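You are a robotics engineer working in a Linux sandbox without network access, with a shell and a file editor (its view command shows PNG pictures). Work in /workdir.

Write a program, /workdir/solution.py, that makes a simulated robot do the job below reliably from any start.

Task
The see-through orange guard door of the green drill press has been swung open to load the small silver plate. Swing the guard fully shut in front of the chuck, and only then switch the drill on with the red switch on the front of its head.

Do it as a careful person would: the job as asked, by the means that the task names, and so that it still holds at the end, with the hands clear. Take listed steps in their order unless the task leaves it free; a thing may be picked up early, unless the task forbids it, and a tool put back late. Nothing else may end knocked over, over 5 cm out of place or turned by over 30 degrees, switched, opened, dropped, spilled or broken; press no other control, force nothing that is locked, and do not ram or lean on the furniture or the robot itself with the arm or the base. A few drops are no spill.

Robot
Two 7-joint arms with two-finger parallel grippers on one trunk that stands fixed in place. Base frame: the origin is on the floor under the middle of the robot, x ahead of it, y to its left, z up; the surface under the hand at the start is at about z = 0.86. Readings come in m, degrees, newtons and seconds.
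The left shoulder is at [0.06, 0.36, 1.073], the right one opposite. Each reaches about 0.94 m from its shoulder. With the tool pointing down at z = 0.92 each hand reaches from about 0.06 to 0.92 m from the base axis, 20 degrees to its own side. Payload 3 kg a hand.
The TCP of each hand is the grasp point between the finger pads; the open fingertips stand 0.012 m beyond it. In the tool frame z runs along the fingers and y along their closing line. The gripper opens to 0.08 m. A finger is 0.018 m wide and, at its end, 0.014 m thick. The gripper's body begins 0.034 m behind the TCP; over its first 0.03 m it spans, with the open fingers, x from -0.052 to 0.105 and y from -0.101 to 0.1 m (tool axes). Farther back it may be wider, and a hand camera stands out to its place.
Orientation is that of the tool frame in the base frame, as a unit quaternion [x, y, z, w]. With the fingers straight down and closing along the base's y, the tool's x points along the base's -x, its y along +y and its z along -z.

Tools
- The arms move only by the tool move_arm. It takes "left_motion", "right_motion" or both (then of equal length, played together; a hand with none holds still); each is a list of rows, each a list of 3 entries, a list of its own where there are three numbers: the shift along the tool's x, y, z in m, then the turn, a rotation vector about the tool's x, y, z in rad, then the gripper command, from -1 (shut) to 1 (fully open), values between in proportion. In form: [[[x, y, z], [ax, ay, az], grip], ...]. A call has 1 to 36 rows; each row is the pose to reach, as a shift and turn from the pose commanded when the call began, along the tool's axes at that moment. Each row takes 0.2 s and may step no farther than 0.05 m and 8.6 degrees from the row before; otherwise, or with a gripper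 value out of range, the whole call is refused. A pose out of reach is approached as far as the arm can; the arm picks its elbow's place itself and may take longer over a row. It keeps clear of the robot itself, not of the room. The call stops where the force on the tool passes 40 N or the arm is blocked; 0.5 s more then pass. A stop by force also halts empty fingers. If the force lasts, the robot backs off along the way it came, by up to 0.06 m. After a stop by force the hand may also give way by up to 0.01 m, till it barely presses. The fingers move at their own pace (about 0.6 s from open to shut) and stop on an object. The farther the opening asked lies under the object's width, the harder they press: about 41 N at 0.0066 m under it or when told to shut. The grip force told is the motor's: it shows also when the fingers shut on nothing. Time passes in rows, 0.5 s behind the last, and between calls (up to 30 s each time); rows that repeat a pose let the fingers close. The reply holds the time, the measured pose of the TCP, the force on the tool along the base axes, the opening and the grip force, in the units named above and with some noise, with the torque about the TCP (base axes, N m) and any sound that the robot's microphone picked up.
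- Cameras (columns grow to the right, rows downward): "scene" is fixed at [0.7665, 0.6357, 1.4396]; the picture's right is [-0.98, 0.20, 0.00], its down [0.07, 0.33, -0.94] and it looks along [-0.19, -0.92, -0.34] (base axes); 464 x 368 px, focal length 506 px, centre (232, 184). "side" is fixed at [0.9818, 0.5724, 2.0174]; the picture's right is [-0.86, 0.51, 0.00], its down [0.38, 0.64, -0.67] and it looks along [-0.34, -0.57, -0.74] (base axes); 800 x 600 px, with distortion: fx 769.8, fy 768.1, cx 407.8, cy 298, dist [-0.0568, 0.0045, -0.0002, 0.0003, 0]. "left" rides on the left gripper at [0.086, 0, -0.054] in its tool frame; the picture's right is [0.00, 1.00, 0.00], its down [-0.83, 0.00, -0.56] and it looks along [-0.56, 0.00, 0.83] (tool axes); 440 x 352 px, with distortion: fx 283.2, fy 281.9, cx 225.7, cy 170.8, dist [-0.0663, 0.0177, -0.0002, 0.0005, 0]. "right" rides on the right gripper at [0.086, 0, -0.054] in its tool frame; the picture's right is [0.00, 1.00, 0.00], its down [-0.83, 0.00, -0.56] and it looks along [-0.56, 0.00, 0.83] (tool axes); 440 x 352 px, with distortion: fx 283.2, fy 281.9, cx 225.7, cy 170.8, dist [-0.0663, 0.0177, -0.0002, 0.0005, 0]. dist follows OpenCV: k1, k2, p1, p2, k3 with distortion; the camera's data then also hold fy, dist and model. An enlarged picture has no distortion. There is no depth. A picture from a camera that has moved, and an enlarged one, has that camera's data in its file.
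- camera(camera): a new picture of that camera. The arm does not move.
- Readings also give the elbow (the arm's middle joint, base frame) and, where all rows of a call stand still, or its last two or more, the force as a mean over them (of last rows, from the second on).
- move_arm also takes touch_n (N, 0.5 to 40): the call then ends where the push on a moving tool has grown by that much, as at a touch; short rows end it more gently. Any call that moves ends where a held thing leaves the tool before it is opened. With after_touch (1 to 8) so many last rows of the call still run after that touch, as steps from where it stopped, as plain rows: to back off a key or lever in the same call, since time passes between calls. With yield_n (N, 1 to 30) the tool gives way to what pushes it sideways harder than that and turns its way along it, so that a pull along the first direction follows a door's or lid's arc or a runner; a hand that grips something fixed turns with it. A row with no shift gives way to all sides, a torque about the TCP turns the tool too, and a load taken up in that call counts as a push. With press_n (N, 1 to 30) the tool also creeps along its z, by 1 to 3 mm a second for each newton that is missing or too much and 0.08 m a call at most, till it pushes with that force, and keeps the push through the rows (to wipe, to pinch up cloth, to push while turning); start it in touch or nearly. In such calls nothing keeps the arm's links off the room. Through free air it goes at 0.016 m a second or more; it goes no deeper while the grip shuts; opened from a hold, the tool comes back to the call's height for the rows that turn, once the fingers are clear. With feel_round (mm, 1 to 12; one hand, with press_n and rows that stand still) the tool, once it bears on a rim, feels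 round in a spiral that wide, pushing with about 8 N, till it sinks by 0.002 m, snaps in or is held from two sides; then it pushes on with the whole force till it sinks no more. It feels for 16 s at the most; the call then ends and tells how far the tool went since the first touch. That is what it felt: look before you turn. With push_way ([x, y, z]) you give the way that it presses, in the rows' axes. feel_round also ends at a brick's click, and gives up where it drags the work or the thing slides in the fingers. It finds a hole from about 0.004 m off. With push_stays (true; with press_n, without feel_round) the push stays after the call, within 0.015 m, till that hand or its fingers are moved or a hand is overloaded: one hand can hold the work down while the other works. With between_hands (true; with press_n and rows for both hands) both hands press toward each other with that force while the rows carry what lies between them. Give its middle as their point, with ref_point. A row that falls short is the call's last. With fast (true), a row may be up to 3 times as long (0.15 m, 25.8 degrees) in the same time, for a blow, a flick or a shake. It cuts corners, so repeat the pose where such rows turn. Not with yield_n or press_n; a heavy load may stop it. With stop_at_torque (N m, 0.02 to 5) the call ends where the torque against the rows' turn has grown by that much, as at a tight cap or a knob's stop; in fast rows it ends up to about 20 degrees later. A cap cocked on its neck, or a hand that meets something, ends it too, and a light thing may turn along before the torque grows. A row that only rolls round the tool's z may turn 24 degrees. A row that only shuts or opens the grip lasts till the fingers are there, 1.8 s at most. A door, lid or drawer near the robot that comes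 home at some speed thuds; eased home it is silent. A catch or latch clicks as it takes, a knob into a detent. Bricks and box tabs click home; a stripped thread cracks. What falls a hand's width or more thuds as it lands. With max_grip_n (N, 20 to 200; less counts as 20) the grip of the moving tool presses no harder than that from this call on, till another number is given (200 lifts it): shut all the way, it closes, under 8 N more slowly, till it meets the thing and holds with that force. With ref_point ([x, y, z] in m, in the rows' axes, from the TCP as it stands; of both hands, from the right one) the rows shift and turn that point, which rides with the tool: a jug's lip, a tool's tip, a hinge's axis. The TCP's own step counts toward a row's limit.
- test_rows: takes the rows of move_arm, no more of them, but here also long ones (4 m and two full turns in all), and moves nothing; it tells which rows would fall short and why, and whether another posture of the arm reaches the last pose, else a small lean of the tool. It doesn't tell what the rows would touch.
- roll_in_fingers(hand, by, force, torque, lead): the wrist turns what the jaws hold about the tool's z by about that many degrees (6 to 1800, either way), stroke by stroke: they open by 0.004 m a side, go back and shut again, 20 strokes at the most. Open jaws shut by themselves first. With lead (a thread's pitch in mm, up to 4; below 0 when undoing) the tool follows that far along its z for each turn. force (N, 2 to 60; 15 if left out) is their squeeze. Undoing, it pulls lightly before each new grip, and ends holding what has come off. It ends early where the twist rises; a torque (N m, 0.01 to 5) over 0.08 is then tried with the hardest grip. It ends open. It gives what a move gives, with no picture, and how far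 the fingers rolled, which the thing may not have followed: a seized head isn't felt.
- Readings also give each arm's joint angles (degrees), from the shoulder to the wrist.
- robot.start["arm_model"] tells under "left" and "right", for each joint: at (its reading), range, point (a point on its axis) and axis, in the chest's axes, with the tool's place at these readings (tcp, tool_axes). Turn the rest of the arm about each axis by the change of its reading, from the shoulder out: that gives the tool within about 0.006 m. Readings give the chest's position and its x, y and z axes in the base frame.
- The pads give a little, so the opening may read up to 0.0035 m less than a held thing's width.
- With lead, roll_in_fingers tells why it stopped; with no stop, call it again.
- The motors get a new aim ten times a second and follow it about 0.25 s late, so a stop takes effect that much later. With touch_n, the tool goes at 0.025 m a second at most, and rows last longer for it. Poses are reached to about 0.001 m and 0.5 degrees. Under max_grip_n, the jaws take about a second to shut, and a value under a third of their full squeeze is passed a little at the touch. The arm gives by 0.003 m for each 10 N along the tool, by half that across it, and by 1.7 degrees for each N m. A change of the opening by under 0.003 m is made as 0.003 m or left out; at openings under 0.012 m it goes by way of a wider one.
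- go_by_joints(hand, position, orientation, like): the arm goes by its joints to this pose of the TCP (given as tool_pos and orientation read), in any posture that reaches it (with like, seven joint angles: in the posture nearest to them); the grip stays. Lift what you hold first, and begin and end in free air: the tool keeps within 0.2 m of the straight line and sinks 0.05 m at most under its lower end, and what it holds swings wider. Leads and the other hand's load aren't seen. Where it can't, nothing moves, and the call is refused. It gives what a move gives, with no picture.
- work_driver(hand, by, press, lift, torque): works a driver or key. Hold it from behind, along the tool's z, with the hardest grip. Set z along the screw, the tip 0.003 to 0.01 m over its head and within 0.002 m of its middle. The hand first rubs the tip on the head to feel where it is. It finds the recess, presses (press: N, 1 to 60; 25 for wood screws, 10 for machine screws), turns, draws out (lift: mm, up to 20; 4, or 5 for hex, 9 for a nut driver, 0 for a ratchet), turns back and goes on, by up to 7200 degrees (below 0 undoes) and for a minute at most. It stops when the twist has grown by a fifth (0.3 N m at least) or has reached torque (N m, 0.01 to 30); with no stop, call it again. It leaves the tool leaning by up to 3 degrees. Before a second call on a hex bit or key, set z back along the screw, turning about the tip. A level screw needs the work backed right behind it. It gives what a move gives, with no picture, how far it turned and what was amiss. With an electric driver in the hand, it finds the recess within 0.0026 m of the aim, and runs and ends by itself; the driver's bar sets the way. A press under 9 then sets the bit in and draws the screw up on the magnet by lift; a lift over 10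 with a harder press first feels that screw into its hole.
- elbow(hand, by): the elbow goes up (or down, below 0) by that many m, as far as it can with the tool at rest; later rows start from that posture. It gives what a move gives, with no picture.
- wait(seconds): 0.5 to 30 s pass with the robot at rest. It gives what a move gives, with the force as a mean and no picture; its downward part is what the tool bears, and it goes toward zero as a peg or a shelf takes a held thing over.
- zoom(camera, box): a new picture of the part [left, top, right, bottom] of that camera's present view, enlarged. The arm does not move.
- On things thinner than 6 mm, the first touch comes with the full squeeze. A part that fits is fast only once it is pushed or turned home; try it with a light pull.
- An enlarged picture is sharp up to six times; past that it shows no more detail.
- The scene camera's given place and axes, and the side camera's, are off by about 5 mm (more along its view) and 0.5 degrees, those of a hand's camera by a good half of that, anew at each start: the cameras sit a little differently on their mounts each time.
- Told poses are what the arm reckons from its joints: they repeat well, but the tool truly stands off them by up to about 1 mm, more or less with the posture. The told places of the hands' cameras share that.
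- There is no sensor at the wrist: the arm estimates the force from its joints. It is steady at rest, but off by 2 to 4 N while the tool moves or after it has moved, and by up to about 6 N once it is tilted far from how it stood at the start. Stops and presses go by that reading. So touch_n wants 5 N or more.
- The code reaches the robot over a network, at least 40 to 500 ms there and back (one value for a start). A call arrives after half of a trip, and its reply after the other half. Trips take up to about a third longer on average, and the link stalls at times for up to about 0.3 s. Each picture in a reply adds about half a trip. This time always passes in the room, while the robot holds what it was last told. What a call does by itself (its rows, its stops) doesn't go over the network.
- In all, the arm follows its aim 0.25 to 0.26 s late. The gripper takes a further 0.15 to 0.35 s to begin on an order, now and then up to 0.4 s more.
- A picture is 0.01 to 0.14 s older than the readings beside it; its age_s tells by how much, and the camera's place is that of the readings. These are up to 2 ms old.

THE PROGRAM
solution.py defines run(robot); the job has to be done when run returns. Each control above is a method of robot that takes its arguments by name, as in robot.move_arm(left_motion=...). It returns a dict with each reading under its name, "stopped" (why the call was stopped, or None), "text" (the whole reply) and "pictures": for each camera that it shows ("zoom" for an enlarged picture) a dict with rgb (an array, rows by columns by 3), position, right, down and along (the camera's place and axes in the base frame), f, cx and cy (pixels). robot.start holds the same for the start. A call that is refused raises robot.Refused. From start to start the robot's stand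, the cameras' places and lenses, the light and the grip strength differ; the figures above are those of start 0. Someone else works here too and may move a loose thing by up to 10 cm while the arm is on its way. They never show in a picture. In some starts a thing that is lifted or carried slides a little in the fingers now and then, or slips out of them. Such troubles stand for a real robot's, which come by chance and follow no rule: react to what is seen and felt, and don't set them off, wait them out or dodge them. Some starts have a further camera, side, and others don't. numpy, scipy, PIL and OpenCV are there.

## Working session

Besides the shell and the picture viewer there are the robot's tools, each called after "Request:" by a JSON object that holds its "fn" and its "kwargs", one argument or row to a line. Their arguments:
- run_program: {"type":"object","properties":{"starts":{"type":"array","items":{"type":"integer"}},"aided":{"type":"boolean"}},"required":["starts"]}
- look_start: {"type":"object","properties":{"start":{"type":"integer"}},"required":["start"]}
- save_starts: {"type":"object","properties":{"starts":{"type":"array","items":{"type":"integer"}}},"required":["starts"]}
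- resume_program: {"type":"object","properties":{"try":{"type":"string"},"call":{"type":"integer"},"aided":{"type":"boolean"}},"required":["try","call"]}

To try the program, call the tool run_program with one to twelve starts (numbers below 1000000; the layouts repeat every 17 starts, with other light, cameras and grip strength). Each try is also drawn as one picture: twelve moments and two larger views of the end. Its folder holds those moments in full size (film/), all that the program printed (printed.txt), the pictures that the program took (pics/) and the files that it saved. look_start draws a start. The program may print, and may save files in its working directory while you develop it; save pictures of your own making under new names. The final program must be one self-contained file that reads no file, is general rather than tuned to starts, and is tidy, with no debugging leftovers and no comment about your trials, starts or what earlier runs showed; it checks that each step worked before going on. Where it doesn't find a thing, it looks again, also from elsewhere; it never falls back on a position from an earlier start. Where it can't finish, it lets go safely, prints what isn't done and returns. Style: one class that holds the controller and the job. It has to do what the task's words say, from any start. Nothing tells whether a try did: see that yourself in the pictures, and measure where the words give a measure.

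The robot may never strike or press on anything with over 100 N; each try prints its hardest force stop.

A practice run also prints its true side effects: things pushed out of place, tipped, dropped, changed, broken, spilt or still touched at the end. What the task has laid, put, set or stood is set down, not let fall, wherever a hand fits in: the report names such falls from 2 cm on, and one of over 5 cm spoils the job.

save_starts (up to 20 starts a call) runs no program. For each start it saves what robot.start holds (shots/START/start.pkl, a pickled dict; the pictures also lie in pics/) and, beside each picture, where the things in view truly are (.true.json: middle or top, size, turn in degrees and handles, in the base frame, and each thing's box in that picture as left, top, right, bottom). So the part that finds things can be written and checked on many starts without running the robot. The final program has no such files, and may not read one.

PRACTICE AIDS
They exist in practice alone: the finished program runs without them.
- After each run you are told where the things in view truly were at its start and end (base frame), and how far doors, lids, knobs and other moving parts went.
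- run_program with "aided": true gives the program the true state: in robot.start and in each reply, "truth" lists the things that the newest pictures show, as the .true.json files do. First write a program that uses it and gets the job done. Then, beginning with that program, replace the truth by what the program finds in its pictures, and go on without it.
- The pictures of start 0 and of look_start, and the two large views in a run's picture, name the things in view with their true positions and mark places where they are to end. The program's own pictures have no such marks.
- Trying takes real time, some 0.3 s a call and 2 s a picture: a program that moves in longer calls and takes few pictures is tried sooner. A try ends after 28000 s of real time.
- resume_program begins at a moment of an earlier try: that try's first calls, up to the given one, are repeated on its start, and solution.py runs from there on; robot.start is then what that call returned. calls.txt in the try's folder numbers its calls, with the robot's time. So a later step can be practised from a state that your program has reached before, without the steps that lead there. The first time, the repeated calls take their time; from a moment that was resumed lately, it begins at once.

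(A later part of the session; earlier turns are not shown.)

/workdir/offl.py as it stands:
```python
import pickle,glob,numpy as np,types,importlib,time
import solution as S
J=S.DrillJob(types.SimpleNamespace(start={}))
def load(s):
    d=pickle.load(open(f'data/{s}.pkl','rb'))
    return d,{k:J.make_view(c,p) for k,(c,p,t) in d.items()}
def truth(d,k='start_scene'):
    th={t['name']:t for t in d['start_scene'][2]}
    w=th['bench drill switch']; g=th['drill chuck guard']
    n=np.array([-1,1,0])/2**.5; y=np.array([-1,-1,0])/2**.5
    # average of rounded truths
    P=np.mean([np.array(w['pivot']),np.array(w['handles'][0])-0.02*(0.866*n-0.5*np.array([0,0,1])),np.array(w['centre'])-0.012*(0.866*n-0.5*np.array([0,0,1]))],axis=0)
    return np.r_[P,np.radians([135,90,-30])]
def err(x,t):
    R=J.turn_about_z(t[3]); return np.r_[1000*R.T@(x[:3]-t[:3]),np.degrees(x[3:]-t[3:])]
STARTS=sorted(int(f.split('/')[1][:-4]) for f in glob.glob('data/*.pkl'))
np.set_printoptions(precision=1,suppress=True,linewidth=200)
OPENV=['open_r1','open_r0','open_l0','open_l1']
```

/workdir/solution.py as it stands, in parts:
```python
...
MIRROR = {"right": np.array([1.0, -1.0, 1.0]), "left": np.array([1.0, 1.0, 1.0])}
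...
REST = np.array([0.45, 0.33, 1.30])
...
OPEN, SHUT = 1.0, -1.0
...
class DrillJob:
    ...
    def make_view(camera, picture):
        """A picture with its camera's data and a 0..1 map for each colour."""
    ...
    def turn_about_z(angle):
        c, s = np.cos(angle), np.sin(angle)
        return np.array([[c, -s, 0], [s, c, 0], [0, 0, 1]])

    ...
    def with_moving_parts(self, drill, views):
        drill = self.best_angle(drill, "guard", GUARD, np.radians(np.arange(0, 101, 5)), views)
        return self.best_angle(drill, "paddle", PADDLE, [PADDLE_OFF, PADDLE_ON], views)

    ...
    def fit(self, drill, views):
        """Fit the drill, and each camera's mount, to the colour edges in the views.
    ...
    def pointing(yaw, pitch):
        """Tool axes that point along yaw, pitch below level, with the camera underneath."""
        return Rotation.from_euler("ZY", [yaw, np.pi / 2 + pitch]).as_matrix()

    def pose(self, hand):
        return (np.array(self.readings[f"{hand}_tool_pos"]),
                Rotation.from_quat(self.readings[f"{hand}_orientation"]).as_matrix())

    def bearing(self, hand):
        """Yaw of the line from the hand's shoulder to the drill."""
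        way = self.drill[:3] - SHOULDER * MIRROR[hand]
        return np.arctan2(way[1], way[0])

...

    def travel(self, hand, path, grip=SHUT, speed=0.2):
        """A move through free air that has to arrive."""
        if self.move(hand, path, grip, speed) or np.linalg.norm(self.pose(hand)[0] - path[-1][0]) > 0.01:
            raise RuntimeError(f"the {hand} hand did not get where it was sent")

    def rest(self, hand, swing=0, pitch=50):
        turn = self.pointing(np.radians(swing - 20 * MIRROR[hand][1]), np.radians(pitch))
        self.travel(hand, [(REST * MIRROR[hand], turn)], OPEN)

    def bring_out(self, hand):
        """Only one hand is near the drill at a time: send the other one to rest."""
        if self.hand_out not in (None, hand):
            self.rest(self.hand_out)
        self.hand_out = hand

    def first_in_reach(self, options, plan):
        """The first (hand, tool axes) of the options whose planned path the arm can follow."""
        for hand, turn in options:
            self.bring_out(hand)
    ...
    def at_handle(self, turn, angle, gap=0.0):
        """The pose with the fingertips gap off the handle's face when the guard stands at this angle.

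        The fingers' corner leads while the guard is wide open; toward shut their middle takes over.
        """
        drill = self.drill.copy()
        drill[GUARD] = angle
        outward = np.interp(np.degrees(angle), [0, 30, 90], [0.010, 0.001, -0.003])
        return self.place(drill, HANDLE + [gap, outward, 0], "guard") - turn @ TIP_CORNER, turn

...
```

Request:
{"fn": "run_program", "kwargs": {
  "starts": [20,21,22]
}}

```text
start 20: the program ran to its end; ended at 84 s after 54 calls; force stops 0; side effects: none; picture: runs/008_start20/film.png
truly, at the start (base frame, m): drill chuck guard middle [0.847, -0.04, 1.027], turned to 90.0 degrees (shut 0.0, open 100.0); bench drill switch middle [0.846, -0.111, 1.154], turned to -0.0 degrees (shut 0.0, open 60.0); bench drill lever middle [0.833, -0.188, 1.273], turned to -0.0 degrees (shut 0.0, open 80.0); bench drill speed dial middle [0.89, -0.154, 1.241], turned to 60.0 degrees (shut 0.0, open 120.0); folder clamp middle [0.583, -0.518, 1.042], turned to 0.0 degrees (shut 0.0, open 70.0); drill quill middle [0.89, -0.154, 1.075], slid to -0.0 (shut -0.002, open 0.068); sheet folder lever middle [0.445, -0.472, 0.943], turned to -0.0 degrees (shut 0.0, open 90.0); drill chuck middle [0.89, -0.154, 1.009], turned to 0.0 degrees (shut 0.0, open 360.0)
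truly, at the end (base frame, m): drill chuck guard middle [0.844, -0.117, 1.027], turned to 0.0 degrees (shut 0.0, open 100.0); bench drill switch middle [0.846, -0.111, 1.166], turned to 59.8 degrees (shut 0.0, open 60.0); folder clamp middle [0.583, -0.518, 1.042], turned to 0.0 degrees (shut 0.0, open 70.0); sheet folder lever middle [0.445, -0.472, 0.943], turned to -0.0 degrees (shut 0.0, open 90.0); bench drill lever middle [0.833, -0.188, 1.273], turned to -0.0 degrees (shut 0.0, open 80.0)
truly, parts that move: drill chuck guard turns from 0 (shut) to 100 (open) degrees: 90 at the start, -0 to 90 on the way, 0 at the end; bench drill switch turns from 0 (shut) to 60 (open) degrees: -0 at the start, -0 to 59.8 on the way, 59.8 at the end; bench drill lever turns from 0 (shut) to 80 (open) degrees: -0 at the start, -0 to -0 on the way, -0 at the end; bench drill speed dial turns from 0 (shut) to 120 (open) degrees: 60 at the start, 60 to 60 on the way, 60 at the end; folder clamp turns from 0 (shut) to 70 (open) degrees: 0 at the start, 0 to 0 on the way, 0 at the end; drill quill slides from -2 (shut) to 68 (open) mm: -0 at the start, -0 to -0 on the way, 0 at the end; sheet folder lever turns from 0 (shut) to 90 (open) degrees: -0 at the start, -0 to -0 on the way, -0 at the end; drill chuck turns from 0 (shut) to 360 (open) degrees: 0 at the start, 0 to 58057.5 on the way, 58057.5 at the end
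The guard is shut and the drill is on.

start 21: the program ran to its end; ended at 89 s after 54 calls; force stops 0; side effects: none; picture: runs/008_start21/film.png
truly, at the start (base frame, m): drill chuck guard middle [0.882, -0.005, 1.027], turned to 90.0 degrees (shut 0.0, open 100.0); bench drill switch middle [0.882, -0.075, 1.154], turned to -0.0 degrees (shut 0.0, open 60.0); bench drill lever middle [0.869, -0.153, 1.273], turned to -0.0 degrees (shut 0.0, open 80.0); folder clamp middle [0.618, -0.482, 1.042], turned to 0.0 degrees (shut 0.0, open 70.0); bench drill speed dial middle [0.925, -0.118, 1.241], turned to 60.0 degrees (shut 0.0, open 120.0); sheet folder lever middle [0.48, -0.436, 0.943], turned to -0.0 degrees (shut 0.0, open 90.0)
truly, at the end (base frame, m): drill chuck guard middle [0.879, -0.082, 1.027], turned to 0.0 degrees (shut 0.0, open 100.0); bench drill switch middle [0.882, -0.075, 1.166], turned to 59.8 degrees (shut 0.0, open 60.0); folder clamp middle [0.618, -0.482, 1.042], turned to 0.0 degrees (shut 0.0, open 70.0); sheet folder lever middle [0.48, -0.436, 0.943], turned to -0.0 degrees (shut 0.0, open 90.0)
truly, parts that move: drill chuck guard turns from 0 (shut) to 100 (open) degrees: 90 at the start, -0 to 90 on the way, 0 at the end; bench drill switch turns from 0 (shut) to 60 (open) degrees: -0 at the start, -0 to 59.8 on the way, 59.8 at the end; bench drill lever turns from 0 (shut) to 80 (open) degrees: -0 at the start, -0 to -0 on the way, -0 at the end; folder clamp turns from 0 (shut) to 70 (open) degrees: 0 at the start, 0 to 0 on the way, 0 at the end; bench drill speed dial turns from 0 (shut) to 120 (open) degrees: 60 at the start, 60 to 60 on the way, 60 at the end; sheet folder lever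 turns from 0 (shut) to 90 (open) degrees: -0 at the start, -0 to -0 on the way, -0 at the end; drill quill slides from -2 (shut) to 68 (open) mm: -0 at the start, -0 to -0 on the way, 0 at the end; drill chuck turns from 0 (shut) to 360 (open) degrees: 0 at the start, 0 to 56938.7 on the way, 56938.7 at the end
The guard is shut and the drill is on.

start 22: the program ran to its end; ended at 87 s after 54 calls; force stops 0; side effects: none; picture: runs/008_start22/film.png
truly, at the start (base frame, m): drill chuck guard middle [0.847, 0.03, 1.027], turned to 90.0 degrees (shut 0.0, open 100.0); bench drill switch middle [0.846, -0.04, 1.154], turned to -0.0 degrees (shut 0.0, open 60.0); bench drill lever middle [0.833, -0.118, 1.273], turned to -0.0 degrees (shut 0.0, open 80.0); folder clamp middle [0.583, -0.447, 1.042], turned to 0.0 degrees (shut 0.0, open 70.0); bench drill speed dial middle [0.89, -0.083, 1.241], turned to 60.0 degrees (shut 0.0, open 120.0); sheet folder lever middle [0.445, -0.401, 0.943], turned to -0.0 degrees (shut 0.0, open 90.0)
truly, at the end (base frame, m): drill chuck guard middle [0.844, -0.047, 1.027], turned to 0.0 degrees (shut 0.0, open 100.0); bench drill switch middle [0.846, -0.04, 1.166], turned to 59.9 degrees (shut 0.0, open 60.0); folder clamp middle [0.583, -0.447, 1.042], turned to 0.0 degrees (shut 0.0, open 70.0); sheet folder lever middle [0.445, -0.401, 0.943], turned to -0.0 degrees (shut 0.0, open 90.0); bench drill lever middle [0.833, -0.118, 1.273], turned to -0.0 degrees (shut 0.0, open 80.0)
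truly, parts that move: drill chuck guard turns from 0 (shut) to 100 (open) degrees: 90 at the start, -0 to 90 on the way, 0 at the end; bench drill switch turns from 0 (shut) to 60 (open) degrees: -0 at the start, -0 to 59.9 on the way, 59.9 at the end; bench drill lever turns from 0 (shut) to 80 (open) degrees: -0 at the start, -0 to -0 on the way, -0 at the end; folder clamp turns from 0 (shut) to 70 (open) degrees: 0 at the start, 0 to 0 on the way, 0 at the end; bench drill speed dial turns from 0 (shut) to 120 (open) degrees: 60 at the start, 60 to 60 on the way, 60 at the end; sheet folder lever turns from 0 (shut) to 90 (open) degrees: -0 at the start, -0 to -0 on the way, -0 at the end; drill quill slides from -2 (shut) to 68 (open) mm: -0 at the start, -0 to -0 on the way, 0 at the end; drill chuck turns from 0 (shut) to 360 (open) degrees: 0 at the start, 0 to 60821.5 on the way, 60821.5 at the end
The guard is shut and the drill is on.
```

View /workdir/runs/008_start21/film.png

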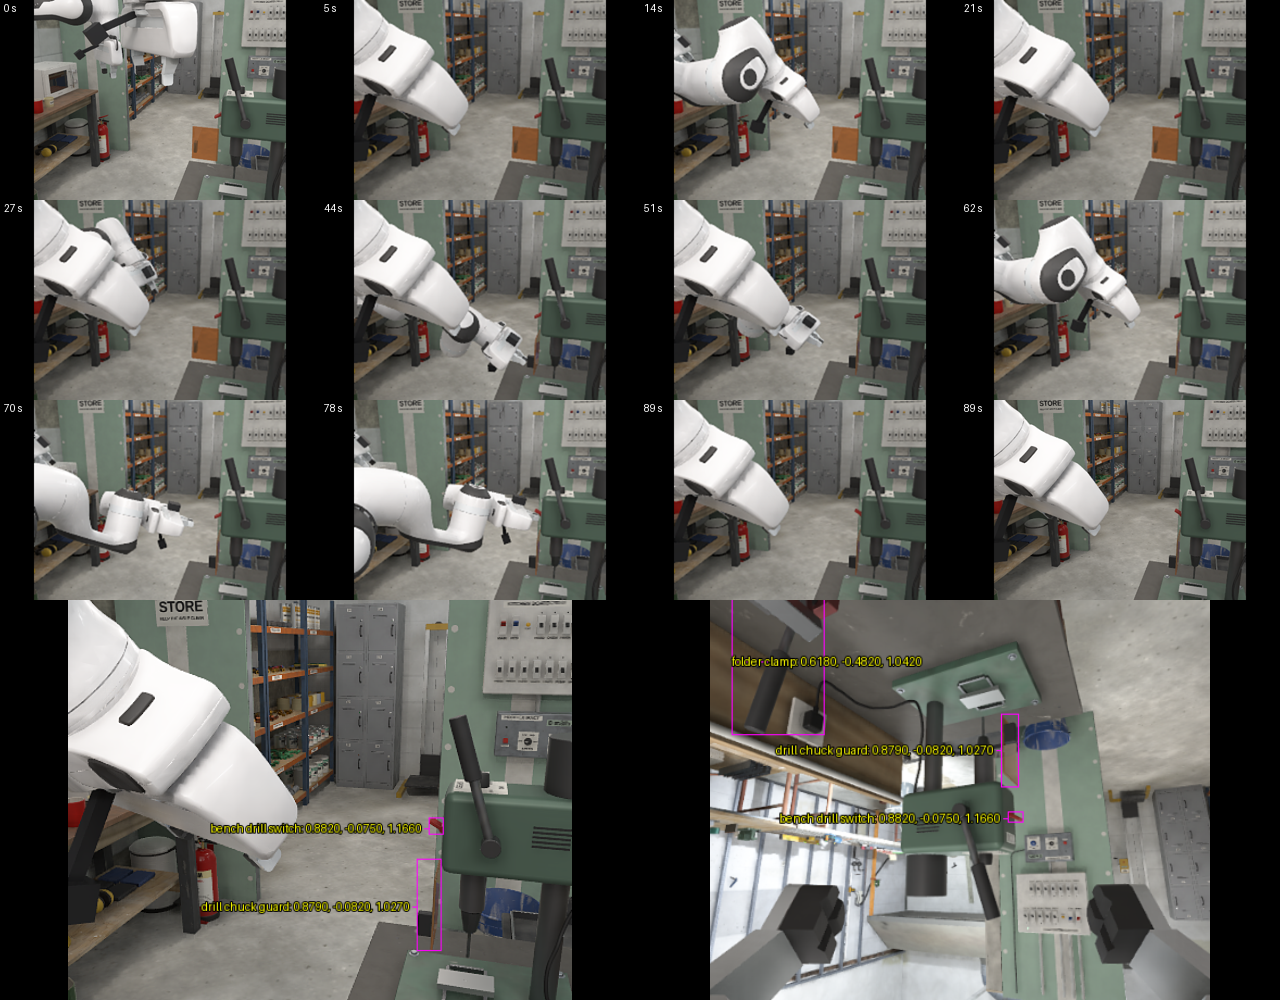

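```bash
cd /workdir; cp solution.py v1.py; paste -sd' ' runs/008_start21/calls.txt
```

```text
1 2.5 s move_arm 2 5.0 s move_arm 3 6.1 s wait 4 6.2 s camera 5 7.3 s wait 6 7.4 s camera 7 8.4 s wait 8 8.5 s camera 9 9.6 s wait 10 9.7 s camera 11 14.3 s move_arm 12 15.4 s wait 13 15.4 s camera 14 17.6 s move_arm 15 18.7 s wait 16 18.7 s camera 17 20.9 s move_arm 18 24.5 s move_arm 19 25.5 s wait 20 25.6 s camera 21 27.0 s move_arm 22 28.1 s wait 23 28.1 s camera 24 30.3 s test_rows 25 32.6 s move_arm 26 36.4 s move_arm 27 44.1 s move_arm 28 48.5 s move_arm 29 50.5 s move_arm 30 52.4 s move_arm 31 53.5 s wait 32 53.5 s camera 33 55.0 s move_arm 34 56.0 s wait 35 56.1 s camera 36 58.8 s move_arm 37 61.0 s move_arm 38 62.1 s wait 39 62.1 s camera 40 63.9 s move_arm 41 65.0 s wait 42 65.0 s camera 43 66.9 s test_rows 44 70.3 s move_arm 45 74.8 s move_arm 46 78.1 s move_arm 47 80.5 s move_arm 48 82.5 s move_arm 49 83.5 s wait 50 83.6 s camera 51 85.2 s move_arm 52 86.2 s wait 53 86.3 s camera 54 89.1 s move_arm
```

```bash
cd /workdir; cat > stress.py <<'E'
from offl import *
import cv2,sys
rng=np.random.default_rng(int(sys.argv[1]))
bad=0;N=0;W=[]
for s in STARTS:
    d=pickle.load(open(f'data/{s}.pkl','rb')); t=truth(d)
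    for rep in range(3):
        par={c:(rng.uniform(0.3,1.3),rng.uniform(0,6),rng.uniform(0.45,1.5),rng.uniform(0.85,1.15,3),rng.uniform(0.75,1.2)) for c in ['left','right','scene','side']}
        v={}
        for k,(c,p,_) in d.items():
            bl,no,ga,ca,sat=par[c]
            im=cv2.GaussianBlur(p['rgb'].astype(np.float32),(0,0),bl); g=im.mean(2,keepdims=True); im=g+(im-g)*sat
            im=np.clip(im*ga*ca+rng.normal(0,no,im.shape),0,255).astype(np.uint8)
            v[k]=J.make_view(c,dict(p,rgb=im))
        N+=1
        x=J.spot_drill([v[k] for k in ['start_scene','survey_left','survey_right']])
        if x is None: print(s,'NOT FOUND',{c:np.round(np.r_[par[c][:3],par[c][4]],2).tolist() for c in ['left','right']}); bad+=1; continue
        out=[]
        for ks in (OPENV,['shut_l0','shut_r1','shut_r0'],['on_r0','on_r1']):
            if ks[0] not in v: continue
            vs=[v[k] for k in ks]
            for _ in range(2): x,sup=J.fit(J.with_moving_parts(x,vs),vs)
            tt=t.copy()
            if ks is not OPENV: tt[4]=0
            if ks[0]=='on_r0': tt[5]*=-1
            e=err(x,tt); W.append(np.r_[np.abs(e),min(sup.values())])
            if np.abs(e[:3]).max()>5 or abs(e[4])>1.5 or abs(e[5])>10 or min(sup.values())<0.45: print(s,ks[0],e,{k:round(a,2) for k,a in sup.items()},{c:np.round(np.r_[par[c][:3],par[c][4]],2).tolist() for c in ['left','right']})
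print(N,bad,np.max(W,0)[:6],np.min(W,0)[6])
E
(python stress.py 1 > s1.txt 2>&1 &  python stress.py 2 > s2.txt 2>&1; wait); cat s1.txt s2.txt
cp v1.py solution.py; cat >> solution.py <<'E'


class Test(DrillJob):
    blind = 3
    def spot_drill(self, views):
        self.blind -= 1
        return None if self.blind >= 0 else super().spot_drill(views)
    def move(self, hand, path, grip=SHUT, speed=0.2, **stops):
        r = super().move(hand, path, grip, speed, **stops)
        if stops or r or 'heard' in self.readings:
            print(hand, stops, 'stopped' if r else '', self.readings.get('heard'), np.round(1000*(self.pose(hand)[0]-path[-1][0]) @ self.turn_about_z(self.drill[3])))
        return r
    errs = {'g': [(0, 0, 0.05), (-0.006, -0.006, 0.005)], 's': [(0.02, 0, 0), (-0.012, 0.005, 0.004)]}
    def spoil(self, k):
        if self.errs[k]:
            e = self.errs[k].pop(0); print('inject', k, e); self.drill[:3] += self.turn_about_z(self.drill[3]) @ e
    def push_guard(self, force):
        if len(self.errs['g']) == 2:
            self.errs['g'].pop(0); print('inject: stop half way')
            keep = self.guard_path; self.guard_path = lambda t: keep(t)[:11]
            at = self.at_handle; self.at_handle = lambda t, a, gap=0.0: at(t, np.radians(50)) if a == 0 else at(t, a, gap)
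            r = super().push_guard(force); del self.guard_path, self.at_handle; return r
        self.spoil('g'); return super().push_guard(force)
    def flip_switch(self, force, height):
        self.spoil('s'); return super().flip_switch(force, height)
    def inspect(self, *a):
        super().inspect(*a); print('inspect', np.round(self.drill[:3], 4), np.round(np.degrees(self.drill[3:]), 1))


def run(robot):
    Test(robot).run()
E
```

```text
27 0 [3.5 3.3 3.5 0.5 1.3 4.2] 0.5681818181818182
27 0 [3.4 3.2 3.5 0.5 1.4 4.4] 0.5353535353535354
```

Request:
{"fn": "run_program", "kwargs": {
  "starts": [21],
  "aided": true
}}

```text
start 21: the program ran to its end; ended at 167 s after 114 calls; force stops 0; side effects: none; picture: runs/009_start21/film.png
truly, at the start (base frame, m): drill chuck guard middle [0.882, -0.005, 1.027], turned to 90.0 degrees (shut 0.0, open 100.0); bench drill switch middle [0.882, -0.075, 1.154], turned to -0.0 degrees (shut 0.0, open 60.0); bench drill lever middle [0.869, -0.153, 1.273], turned to -0.0 degrees (shut 0.0, open 80.0); folder clamp middle [0.618, -0.482, 1.042], turned to 0.0 degrees (shut 0.0, open 70.0); bench drill speed dial middle [0.925, -0.118, 1.241], turned to 60.0 degrees (shut 0.0, open 120.0); sheet folder lever middle [0.48, -0.436, 0.943], turned to -0.0 degrees (shut 0.0, open 90.0)
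truly, at the end (base frame, m): drill chuck guard middle [0.872, -0.072, 1.027], turned to 13.0 degrees (shut 0.0, open 100.0); bench drill switch middle [0.882, -0.075, 1.154], turned to -0.0 degrees (shut 0.0, open 60.0); folder clamp middle [0.618, -0.482, 1.042], turned to 0.0 degrees (shut 0.0, open 70.0); sheet folder lever middle [0.48, -0.436, 0.943], turned to -0.0 degrees (shut 0.0, open 90.0)
truly, parts that move: drill chuck guard turns from 0 (shut) to 100 (open) degrees: 90 at the start, -0 to 90 on the way, 13 at the end; bench drill switch turns from 0 (shut) to 60 (open) degrees: -0 at the start, -0 to -0 on the way, -0 at the end; bench drill lever turns from 0 (shut) to 80 (open) degrees: -0 at the start, -0 to -0 on the way, -0 at the end; folder clamp turns from 0 (shut) to 70 (open) degrees: 0 at the start, 0 to 0 on the way, 0 at the end; bench drill speed dial turns from 0 (shut) to 120 (open) degrees: 60 at the start, 60 to 60 on the way, 60 at the end; sheet folder lever turns from 0 (shut) to 90 (open) degrees: -0 at the start, -0 to -0 on the way, -0 at the end; drill quill slides from -2 (shut) to 68 (open) mm: -0 at the start, -0 to -0 on the way, -0 at the end; drill chuck turns from 0 (shut) to 360 (open) degrees: 0 at the start, 0 to 0 on the way, 0 at the end
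inspect [ 0.8881 -0.0837  1.1601] [135.1  90.  -29.6]
inject: stop half way
left {'touch_n': 12}  None [ 0. -0. -2.]
left {'touch_n': 17}  None [-0.  1.  0.]
left {'touch_n': 12}  None [-0. -0.  0.]
inspect [ 0.8885 -0.0831  1.1602] [135.1  50.1 -29.7]
inject g (-0.006, -0.006, 0.005)
left {'touch_n': 12}  None [-0. -0.  1.]
left {'touch_n': 27}  None [ 1. -9. -0.]
left {'touch_n': 22} stopped thud [ 14. -11.   0.]
inspect [ 0.8885 -0.0834  1.1601] [135.1  14.8 -29.4]
left {'touch_n': 12}  None [-0.  1.  0.]
left {'touch_n': 38}  None [13. -9.  0.]
left {'touch_n': 33}  None [ 31. -11.  -0.]
inspect [ 0.8885 -0.0842  1.1603] [135.1  13.3 -30.3]
Trouble: the guard does not go shut.
Not done: shutting the guard and switching the drill on.
```

View /workdir/runs/009_start21/film.png

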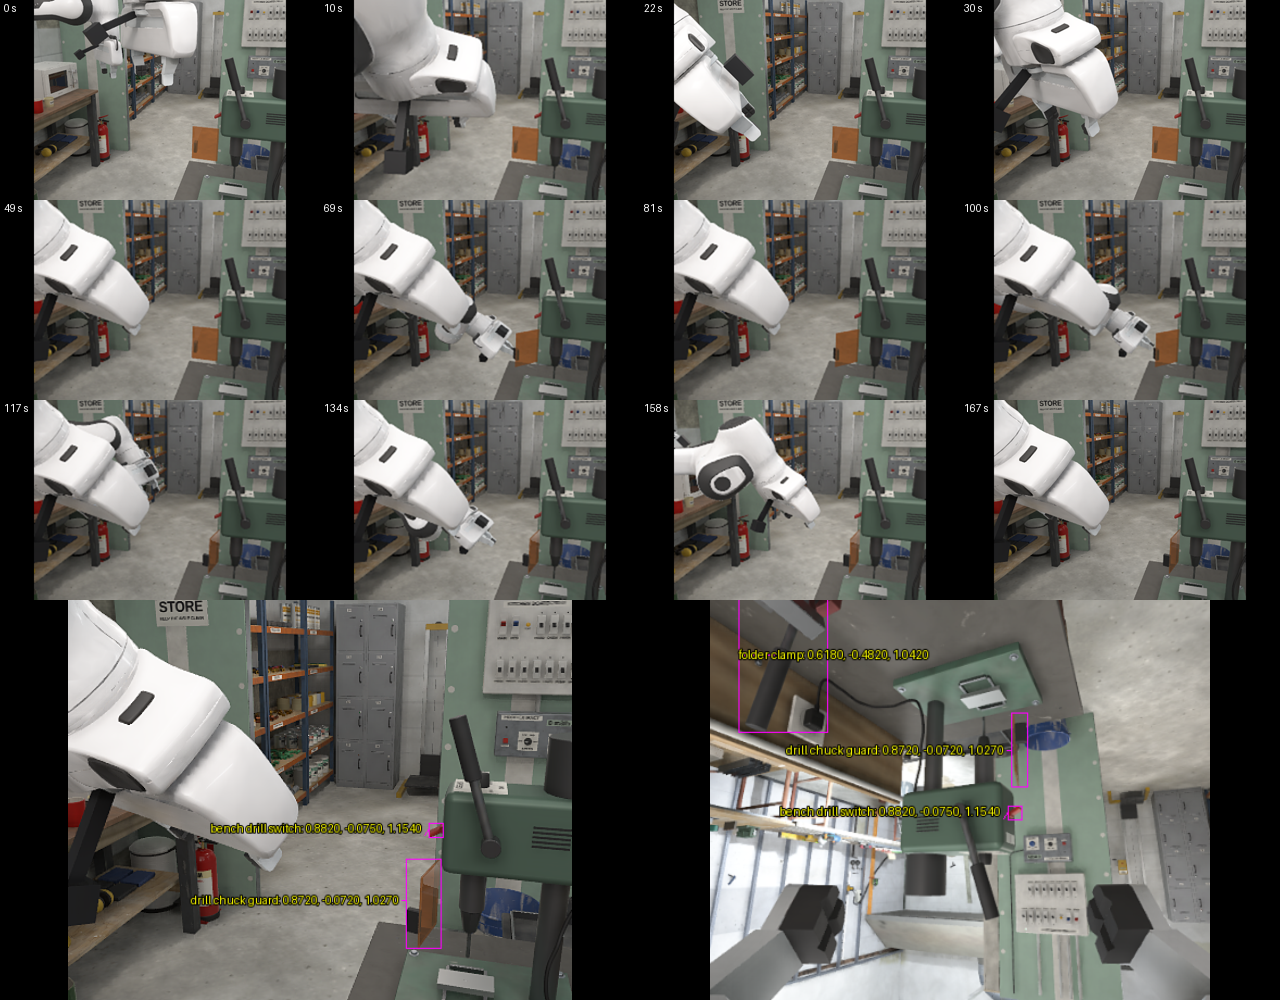

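```bash
cd /workdir; grep -v -E "wait|camera" runs/009_start21/calls.txt | paste -sd' '; python - <<'E'
s=open('solution.py').read()
s=s.replace("""        if stops or r or 'heard' in self.readings:
            print(hand, stops,""","""        print('   ',hand,self.readings[hand+'_joint angles'],self.readings[hand+'_contact_force'],[x[:170] for x in self.readings['text'].split('\\n') if not x.startswith(('left_','right_','chest','time_s','left joints','right joints'))])
        if stops or r or 'heard' in self.readings:
            print(hand, stops,""")
open('solution.py','w').write(s)
E
cp solution.py test1.py
```

```text
1 1.9 s move_arm 2 3.8 s move_arm 11 10.0 s move_arm 12 11.6 s move_arm 21 18.6 s move_arm 22 21.0 s move_arm 31 27.4 s move_arm 32 29.0 s move_arm 41 42.0 s move_arm 44 45.3 s move_arm 47 48.6 s move_arm 48 51.4 s move_arm 51 54.2 s move_arm 54 57.0 s test_rows 55 58.6 s move_arm 56 62.6 s move_arm 57 66.3 s move_arm 58 69.1 s move_arm 59 71.0 s move_arm 60 73.0 s move_arm 63 76.5 s move_arm 66 81.0 s move_arm 67 83.9 s move_arm 70 86.6 s move_arm 73 91.6 s move_arm 74 91.7 s test_rows 75 95.6 s move_arm 76 99.5 s move_arm 77 104.1 s move_arm 78 110.4 s move_arm 79 112.3 s move_arm 80 114.2 s move_arm 83 116.8 s move_arm 86 120.5 s move_arm 87 122.8 s move_arm 90 125.3 s move_arm 93 130.2 s move_arm 94 130.3 s test_rows 95 133.6 s move_arm 96 138.3 s move_arm 97 140.2 s move_arm 98 141.8 s move_arm 99 143.8 s move_arm 100 145.7 s move_arm 101 148.2 s move_arm 104 151.7 s move_arm 107 156.2 s move_arm 108 158.3 s move_arm 111 161.0 s move_arm 114 166.7 s move_arm
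```

Request:
{"fn": "run_program", "kwargs": {
  "starts": [21],
  "aided": true
}}

```text
start 21: the program ran to its end; ended at 171 s after 114 calls; force stops 0; side effects: none; picture: runs/010_start21/film.png
truly, at the start (base frame, m): drill chuck guard middle [0.882, -0.005, 1.027], turned to 90.0 degrees (shut 0.0, open 100.0); bench drill switch middle [0.882, -0.075, 1.154], turned to -0.0 degrees (shut 0.0, open 60.0); bench drill lever middle [0.869, -0.153, 1.273], turned to -0.0 degrees (shut 0.0, open 80.0); folder clamp middle [0.618, -0.482, 1.042], turned to 0.0 degrees (shut 0.0, open 70.0); bench drill speed dial middle [0.925, -0.118, 1.241], turned to 60.0 degrees (shut 0.0, open 120.0); sheet folder lever middle [0.48, -0.436, 0.943], turned to -0.0 degrees (shut 0.0, open 90.0)
truly, at the end (base frame, m): drill chuck guard middle [0.872, -0.072, 1.027], turned to 13.0 degrees (shut 0.0, open 100.0); bench drill switch middle [0.882, -0.075, 1.154], turned to -0.0 degrees (shut 0.0, open 60.0); folder clamp middle [0.618, -0.482, 1.042], turned to 0.0 degrees (shut 0.0, open 70.0); sheet folder lever middle [0.48, -0.436, 0.943], turned to -0.0 degrees (shut 0.0, open 90.0)
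truly, parts that move: drill chuck guard turns from 0 (shut) to 100 (open) degrees: 90 at the start, -0 to 90 on the way, 13 at the end; bench drill switch turns from 0 (shut) to 60 (open) degrees: -0 at the start, -0 to -0 on the way, -0 at the end; bench drill lever turns from 0 (shut) to 80 (open) degrees: -0 at the start, -0 to -0 on the way, -0 at the end; folder clamp turns from 0 (shut) to 70 (open) degrees: 0 at the start, 0 to 0 on the way, 0 at the end; bench drill speed dial turns from 0 (shut) to 120 (open) degrees: 60 at the start, 60 to 60 on the way, 60 at the end; sheet folder lever turns from 0 (shut) to 90 (open) degrees: -0 at the start, -0 to -0 on the way, -0 at the end; drill quill slides from -2 (shut) to 68 (open) mm: -0 at the start, -0 to -0 on the way, -0 at the end; drill chuck turns from 0 (shut) to 360 (open) degrees: 0 at the start, 0 to 0 on the way, 0 at the end
.3, 72.9, 96.4, 34.5, -94.6] [0.5, 0.3, -1.2] []
left {'touch_n': 12}  None [ 1. -1. -0.]
    left [43.7, 57.2, -26.9, 60.2, 91.9, 27.8, -81.4] [14.9, 7.4, -1.5] []
left {'touch_n': 27}  None [ 0. -9. -1.]
    left [43.0, 58.5, -26.8, 57.9, 89.9, 28.9, -79.5] [0.1, 3.3, -2.1] ["stopped in row 31 (left hand): the force on the tool changed by as much as was asked; the commanded pose now lies on the row's line, as far along as the tool got"]
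left {'touch_n': 22} stopped None [ 14. -12.  -0.]
    left [45.0, 36.5, -25.0, 85.1, 94.6, 29.4, -94.5] [0.5, -1.1, -1.0] []
    left [96.9, 24.8, -74.7, 98.0, 24.9, 43.2, -0.9] [1.6, -0.1, -0.9] []
    left [61.0, 21.1, -52.6, 88.5, 43.5, 56.3, -53.6] [1.4, 0.1, -0.4] []
    left [37.7, -56.9, -24.4, 141.6, -22.5, 52.8, 3.5] [1.1, -1.2, -1.9] []
    right [-63.1, -22.9, 78.6, 112.7, 24.1, 40.4, -1.2] [-1.1, -1.1, -0.7] []
    right [-60.3, 5.3, 69.3, 106.1, 17.5, 44.9, -42.1] [-0.4, 0.0, -0.2] []
inspect [ 0.8881 -0.0837  1.1604] [135.1  17.7 -30. ]
    right [-45.7, -59.2, 25.4, 138.9, 52.9, 71.0, -52.8] [0.9, -0.8, -0.3] []
    left [156.1, -47.2, -123.5, 102.5, -8.8, -3.2, -36.9] [0.9, -1.1, -2.2] []
    left [164.0, -68.2, -121.5, 78.3, -55.2, 6.1, -4.5] [0.3, -1.2, 0.2] []
left {'touch_n': 12}  None [-2.  1. -0.]
    left [163.7, -93.7, -90.3, 67.5, -95.9, 28.3, 2.9] [0.9, -1.5, -1.5] ['left hand out of reach, approached as far as the arm can: row 6 (row 6: joint 1 at its end (1 is at the shoulder); short by 0.008 m and 0.0 degrees)']
left {'touch_n': 38}  None [13. -8.  0.]
    left [163.7, -93.5, -90.5, 67.3, -96.1, 28.1, 3.4] [0.3, -1.1, -1.3] ['left hand out of reach, approached as far as the arm can: row 5 (row 5: joint 1 at its end (1 is at the shoulder); short by 0.003 m and 0.0 degrees)']
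left {'touch_n': 33}  None [ 31. -14.   0.]
    left [145.7, -80.2, -96.5, 90.9, -92.7, 23.9, 14.1] [1.4, -2.7, -2.1] []
    left [145.0, -49.4, -83.5, 96.3, -73.7, 68.2, 50.3] [2.0, -0.4, -0.2] []
    left [137.0, -65.9, -77.8, 89.1, -66.0, 68.4, 0.9] [0.8, -0.4, -1.8] []
    left [79.1, -80.6, -35.9, 137.6, -60.7, 80.3, 30.5] [1.8, 0.2, -1.3] []
    right [-71.8, -47.8, 75.0, 111.8, 56.8, 54.3, -20.0] [-0.6, -0.4, 0.5] []
    right [-90.9, -22.7, 86.6, 105.7, 53.5, 58.0, -62.6] [-0.3, -0.2, -0.4] []
inspect [ 0.8885 -0.0843  1.16  ] [135.1  13.4 -29.7]
Trouble: the guard does not go shut.
    right [-53.4, -62.2, 27.9, 137.9, 57.7, 76.7, -55.5] [0.8, 0.7, -0.4] []
Not done: shutting the guard and switching the drill on.
```

```bash
cd /workdir; python - <<'E'
s=open('v1.py').read()
s=s.replace('''    def rest(self, hand, swing=0, pitch=50):
        turn = self.pointing(np.radians(swing - 20 * MIRROR[hand][1]), np.radians(pitch))
        self.travel(hand, [(REST * MIRROR[hand], turn)], OPEN)
''','''    def rest(self, hand, swing=0, pitch=50):
        """Park the hand clear of the drill, and undo any twist that the arm's posture has gathered."""
        place = REST * MIRROR[hand]
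        turn = self.pointing(np.radians(swing - 20 * MIRROR[hand][1]), np.radians(pitch))
        self.move(hand, [(place, turn)], OPEN)
        like = self.robot.start[f"{hand}_joint angles"]
        twist = np.abs(np.subtract(self.readings[f"{hand}_joint angles"], like)[[0, 2]]).max()
        if not self.readings["stopped"] and (twist > 35 or not self.is_at(hand, place)):
            self.readings = self.robot.go_by_joints(
                hand=hand, position=place.tolist(), orientation=Rotation.from_matrix(turn).as_quat().tolist(), like=like)
        if not self.is_at(hand, place):
            raise RuntimeError(f"the {hand} hand did not get to its rest")
''')
s=s.replace('''        if self.move(hand, path, grip, speed) or np.linalg.norm(self.pose(hand)[0] - path[-1][0]) > 0.01:''','''        if self.move(hand, path, speed=speed) or not self.is_at(hand, path[-1][0]):''')
s=s.replace("def travel(self, hand, path, grip=SHUT, speed=0.2):","def travel(self, hand, path, speed=0.2):")
s=s.replace('''    def bearing(self, hand):''','''    def is_at(self, hand, place):
        return np.linalg.norm(self.pose(hand)[0] - place) < 0.01

    def bearing(self, hand):''')
s=s.replace("[0, 30, 90], [0.010, 0.001, -0.003])","[0, 30, 60, 90], [0.011, 0.006, 0.002, -0.001])")
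open('v2.py','w').write(s)
t=open('test1.py').read(); t=t[t.index('class Test'):]
t=t.replace("""        print('   ',hand,self.readings""","""        if stops: print('   ',hand,self.readings""")
t=t.replace("""    def inspect(""","""    def rest(self, hand, *a):
        t0 = self.readings['time_s']; super().rest(hand, *a); print('rest', hand, self.readings[hand+'_joint angles'], round(self.readings['time_s']-t0, 1))
    def inspect(""")
t=t.replace("(-0.006, -0.006, 0.005)","(-0.005, -0.005, 0.005)")
open('solution.py','w').write(s+'\n\n'+t)
E
```

```text
(no output)
```

Request:
{"fn": "run_program", "kwargs": {
  "starts": [21],
  "aided": true
}}

```text
start 21: the program ran to its end; ended at 175 s after 116 calls; force stops 0; side effects: none; picture: runs/011_start21/film.png
truly, at the start (base frame, m): drill chuck guard middle [0.882, -0.005, 1.027], turned to 90.0 degrees (shut 0.0, open 100.0); bench drill switch middle [0.882, -0.075, 1.154], turned to -0.0 degrees (shut 0.0, open 60.0); bench drill lever middle [0.869, -0.153, 1.273], turned to -0.0 degrees (shut 0.0, open 80.0); folder clamp middle [0.618, -0.482, 1.042], turned to 0.0 degrees (shut 0.0, open 70.0); bench drill speed dial middle [0.925, -0.118, 1.241], turned to 60.0 degrees (shut 0.0, open 120.0); sheet folder lever middle [0.48, -0.436, 0.943], turned to -0.0 degrees (shut 0.0, open 90.0)
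truly, at the end (base frame, m): drill chuck guard middle [0.879, -0.082, 1.027], turned to 0.0 degrees (shut 0.0, open 100.0); bench drill switch middle [0.882, -0.075, 1.166], turned to 60.0 degrees (shut 0.0, open 60.0); folder clamp middle [0.618, -0.482, 1.042], turned to 0.0 degrees (shut 0.0, open 70.0); sheet folder lever middle [0.48, -0.436, 0.943], turned to -0.0 degrees (shut 0.0, open 90.0)
truly, parts that move: drill chuck guard turns from 0 (shut) to 100 (open) degrees: 90 at the start, -0 to 90 on the way, 0 at the end; bench drill switch turns from 0 (shut) to 60 (open) degrees: -0 at the start, -0 to 60 on the way, 60 at the end; bench drill lever turns from 0 (shut) to 80 (open) degrees: -0 at the start, -0 to -0 on the way, -0 at the end; folder clamp turns from 0 (shut) to 70 (open) degrees: 0 at the start, 0 to 0 on the way, 0 at the end; bench drill speed dial turns from 0 (shut) to 120 (open) degrees: 60 at the start, 60 to 60 on the way, 60 at the end; sheet folder lever turns from 0 (shut) to 90 (open) degrees: -0 at the start, -0 to -0 on the way, -0 at the end; drill quill slides from -2 (shut) to 68 (open) mm: -0 at the start, -0 to -0 on the way, 0 at the end; drill chuck turns from 0 (shut) to 360 (open) degrees: 0 at the start, 0 to 65099.2 on the way, 65099.2 at the end
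, -0.9, 50.0, 17.3] 2.3
rest right [-10.8, -52.2, 14.0, 142.6, 0.4, 49.9, 16.5] 2.7
rest left [30.0, -49.2, -26.2, 134.8, 10.4, 63.0, -50.3] 2.4
rest right [4.6, -39.8, -2.0, 127.3, 4.6, 73.8, -17.4] 1.8
rest left [12.8, -40.4, -7.2, 127.6, -0.3, 73.2, -13.1] 1.8
rest right [-8.1, -50.4, 5.2, 141.6, 23.8, 53.1, -32.0] 3.0
inspect [ 0.8879 -0.0836  1.1603] [135.1  90.1 -29.6]
inject: stop half way
    left [1.1, 56.6, 29.6, 64.0, 41.0, 18.3, -77.1] [0.6, -0.6, -1.5] []
left {'touch_n': 12}  None [-0.  2.  1.]
    left [-0.4, 50.4, 36.3, 78.3, 45.8, 8.5, -81.4] [1.7, -1.4, -1.7] []
left {'touch_n': 17}  None [ 2. -1. -0.]
    left [1.9, 49.9, 34.3, 77.7, 47.7, 8.3, -81.7] [1.5, 0.5, -1.0] []
left {'touch_n': 12}  None [-1. -1.  1.]
rest left [9.9, -51.5, -6.6, 143.3, 6.8, 49.2, -18.7] 2.7
inspect [ 0.8886 -0.083   1.1605] [135.1  50.  -30.4]
inject g (-0.005, -0.005, 0.005)
rest right [-26.4, -53.5, 16.4, 140.8, 39.4, 59.8, -42.9] 4.1
    left [41.4, 48.4, -29.6, 74.6, 99.0, 35.7, -94.7] [0.2, -0.9, -0.8] []
left {'touch_n': 12}  None [ 0. -0. -1.]
    left [46.5, 56.9, -30.4, 61.7, 95.7, 29.6, -83.2] [0.6, 1.2, -2.1] []
left {'touch_n': 27}  None [-1.  1.  1.]
    left [46.2, 57.2, -30.2, 61.3, 95.5, 29.7, -82.9] [-3.7, 2.8, -1.8] ["stopped in row 16 (left hand): the force on the tool changed by as much as was asked; the commanded pose now lies on the row's line, as far along as the tool got"]
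left {'touch_n': 22} stopped None [17. -2.  1.]
rest left [38.6, -57.4, -24.7, 141.5, -23.6, 53.2, 4.2] 2.7
inspect [ 0.8886 -0.0833  1.1602] [135.    0.4 -29.7]
inject s (0.02, 0, 0)
    right [21.4, 41.9, 10.3, 68.9, -92.9, 54.0, 104.0] [-2.8, 0.9, -0.9] []
right {'touch_n': 12}  None [ 0. -0. -1.]
    right [21.2, 40.6, 10.8, 67.6, -91.1, 54.1, 101.3] [-1.9, 0.1, -2.7] []
right {'touch_n': 25}  None [ 0. -0. -0.]
inspect [ 0.8872 -0.0824  1.1598] [135.    0.5 -27.8]
inject s (-0.012, 0.005, 0.004)
    right [52.4, 49.6, -45.5, 69.9, -53.1, 31.9, 96.9] [-2.4, 0.3, 0.4] ["stopped in row 17 (right hand): the force on the tool changed by as much as was asked; the commanded pose now lies on the row's line, as far along as the tool got"]
right {'touch_n': 12} stopped None [ 6. -0. -0.]
    right [52.3, 47.3, -44.4, 69.1, -51.7, 33.6, 93.0] [-3.7, -1.4, -11.8] ['heard: click']
right {'touch_n': 38}  click [ 0.  0. -5.]
inspect [ 0.8876 -0.0828  1.1589] [135.    0.7  33. ]
rest right [27.9, -54.6, -18.6, 143.1, -12.8, 49.8, -3.7] 2.6
The guard is shut and the drill is on.
```

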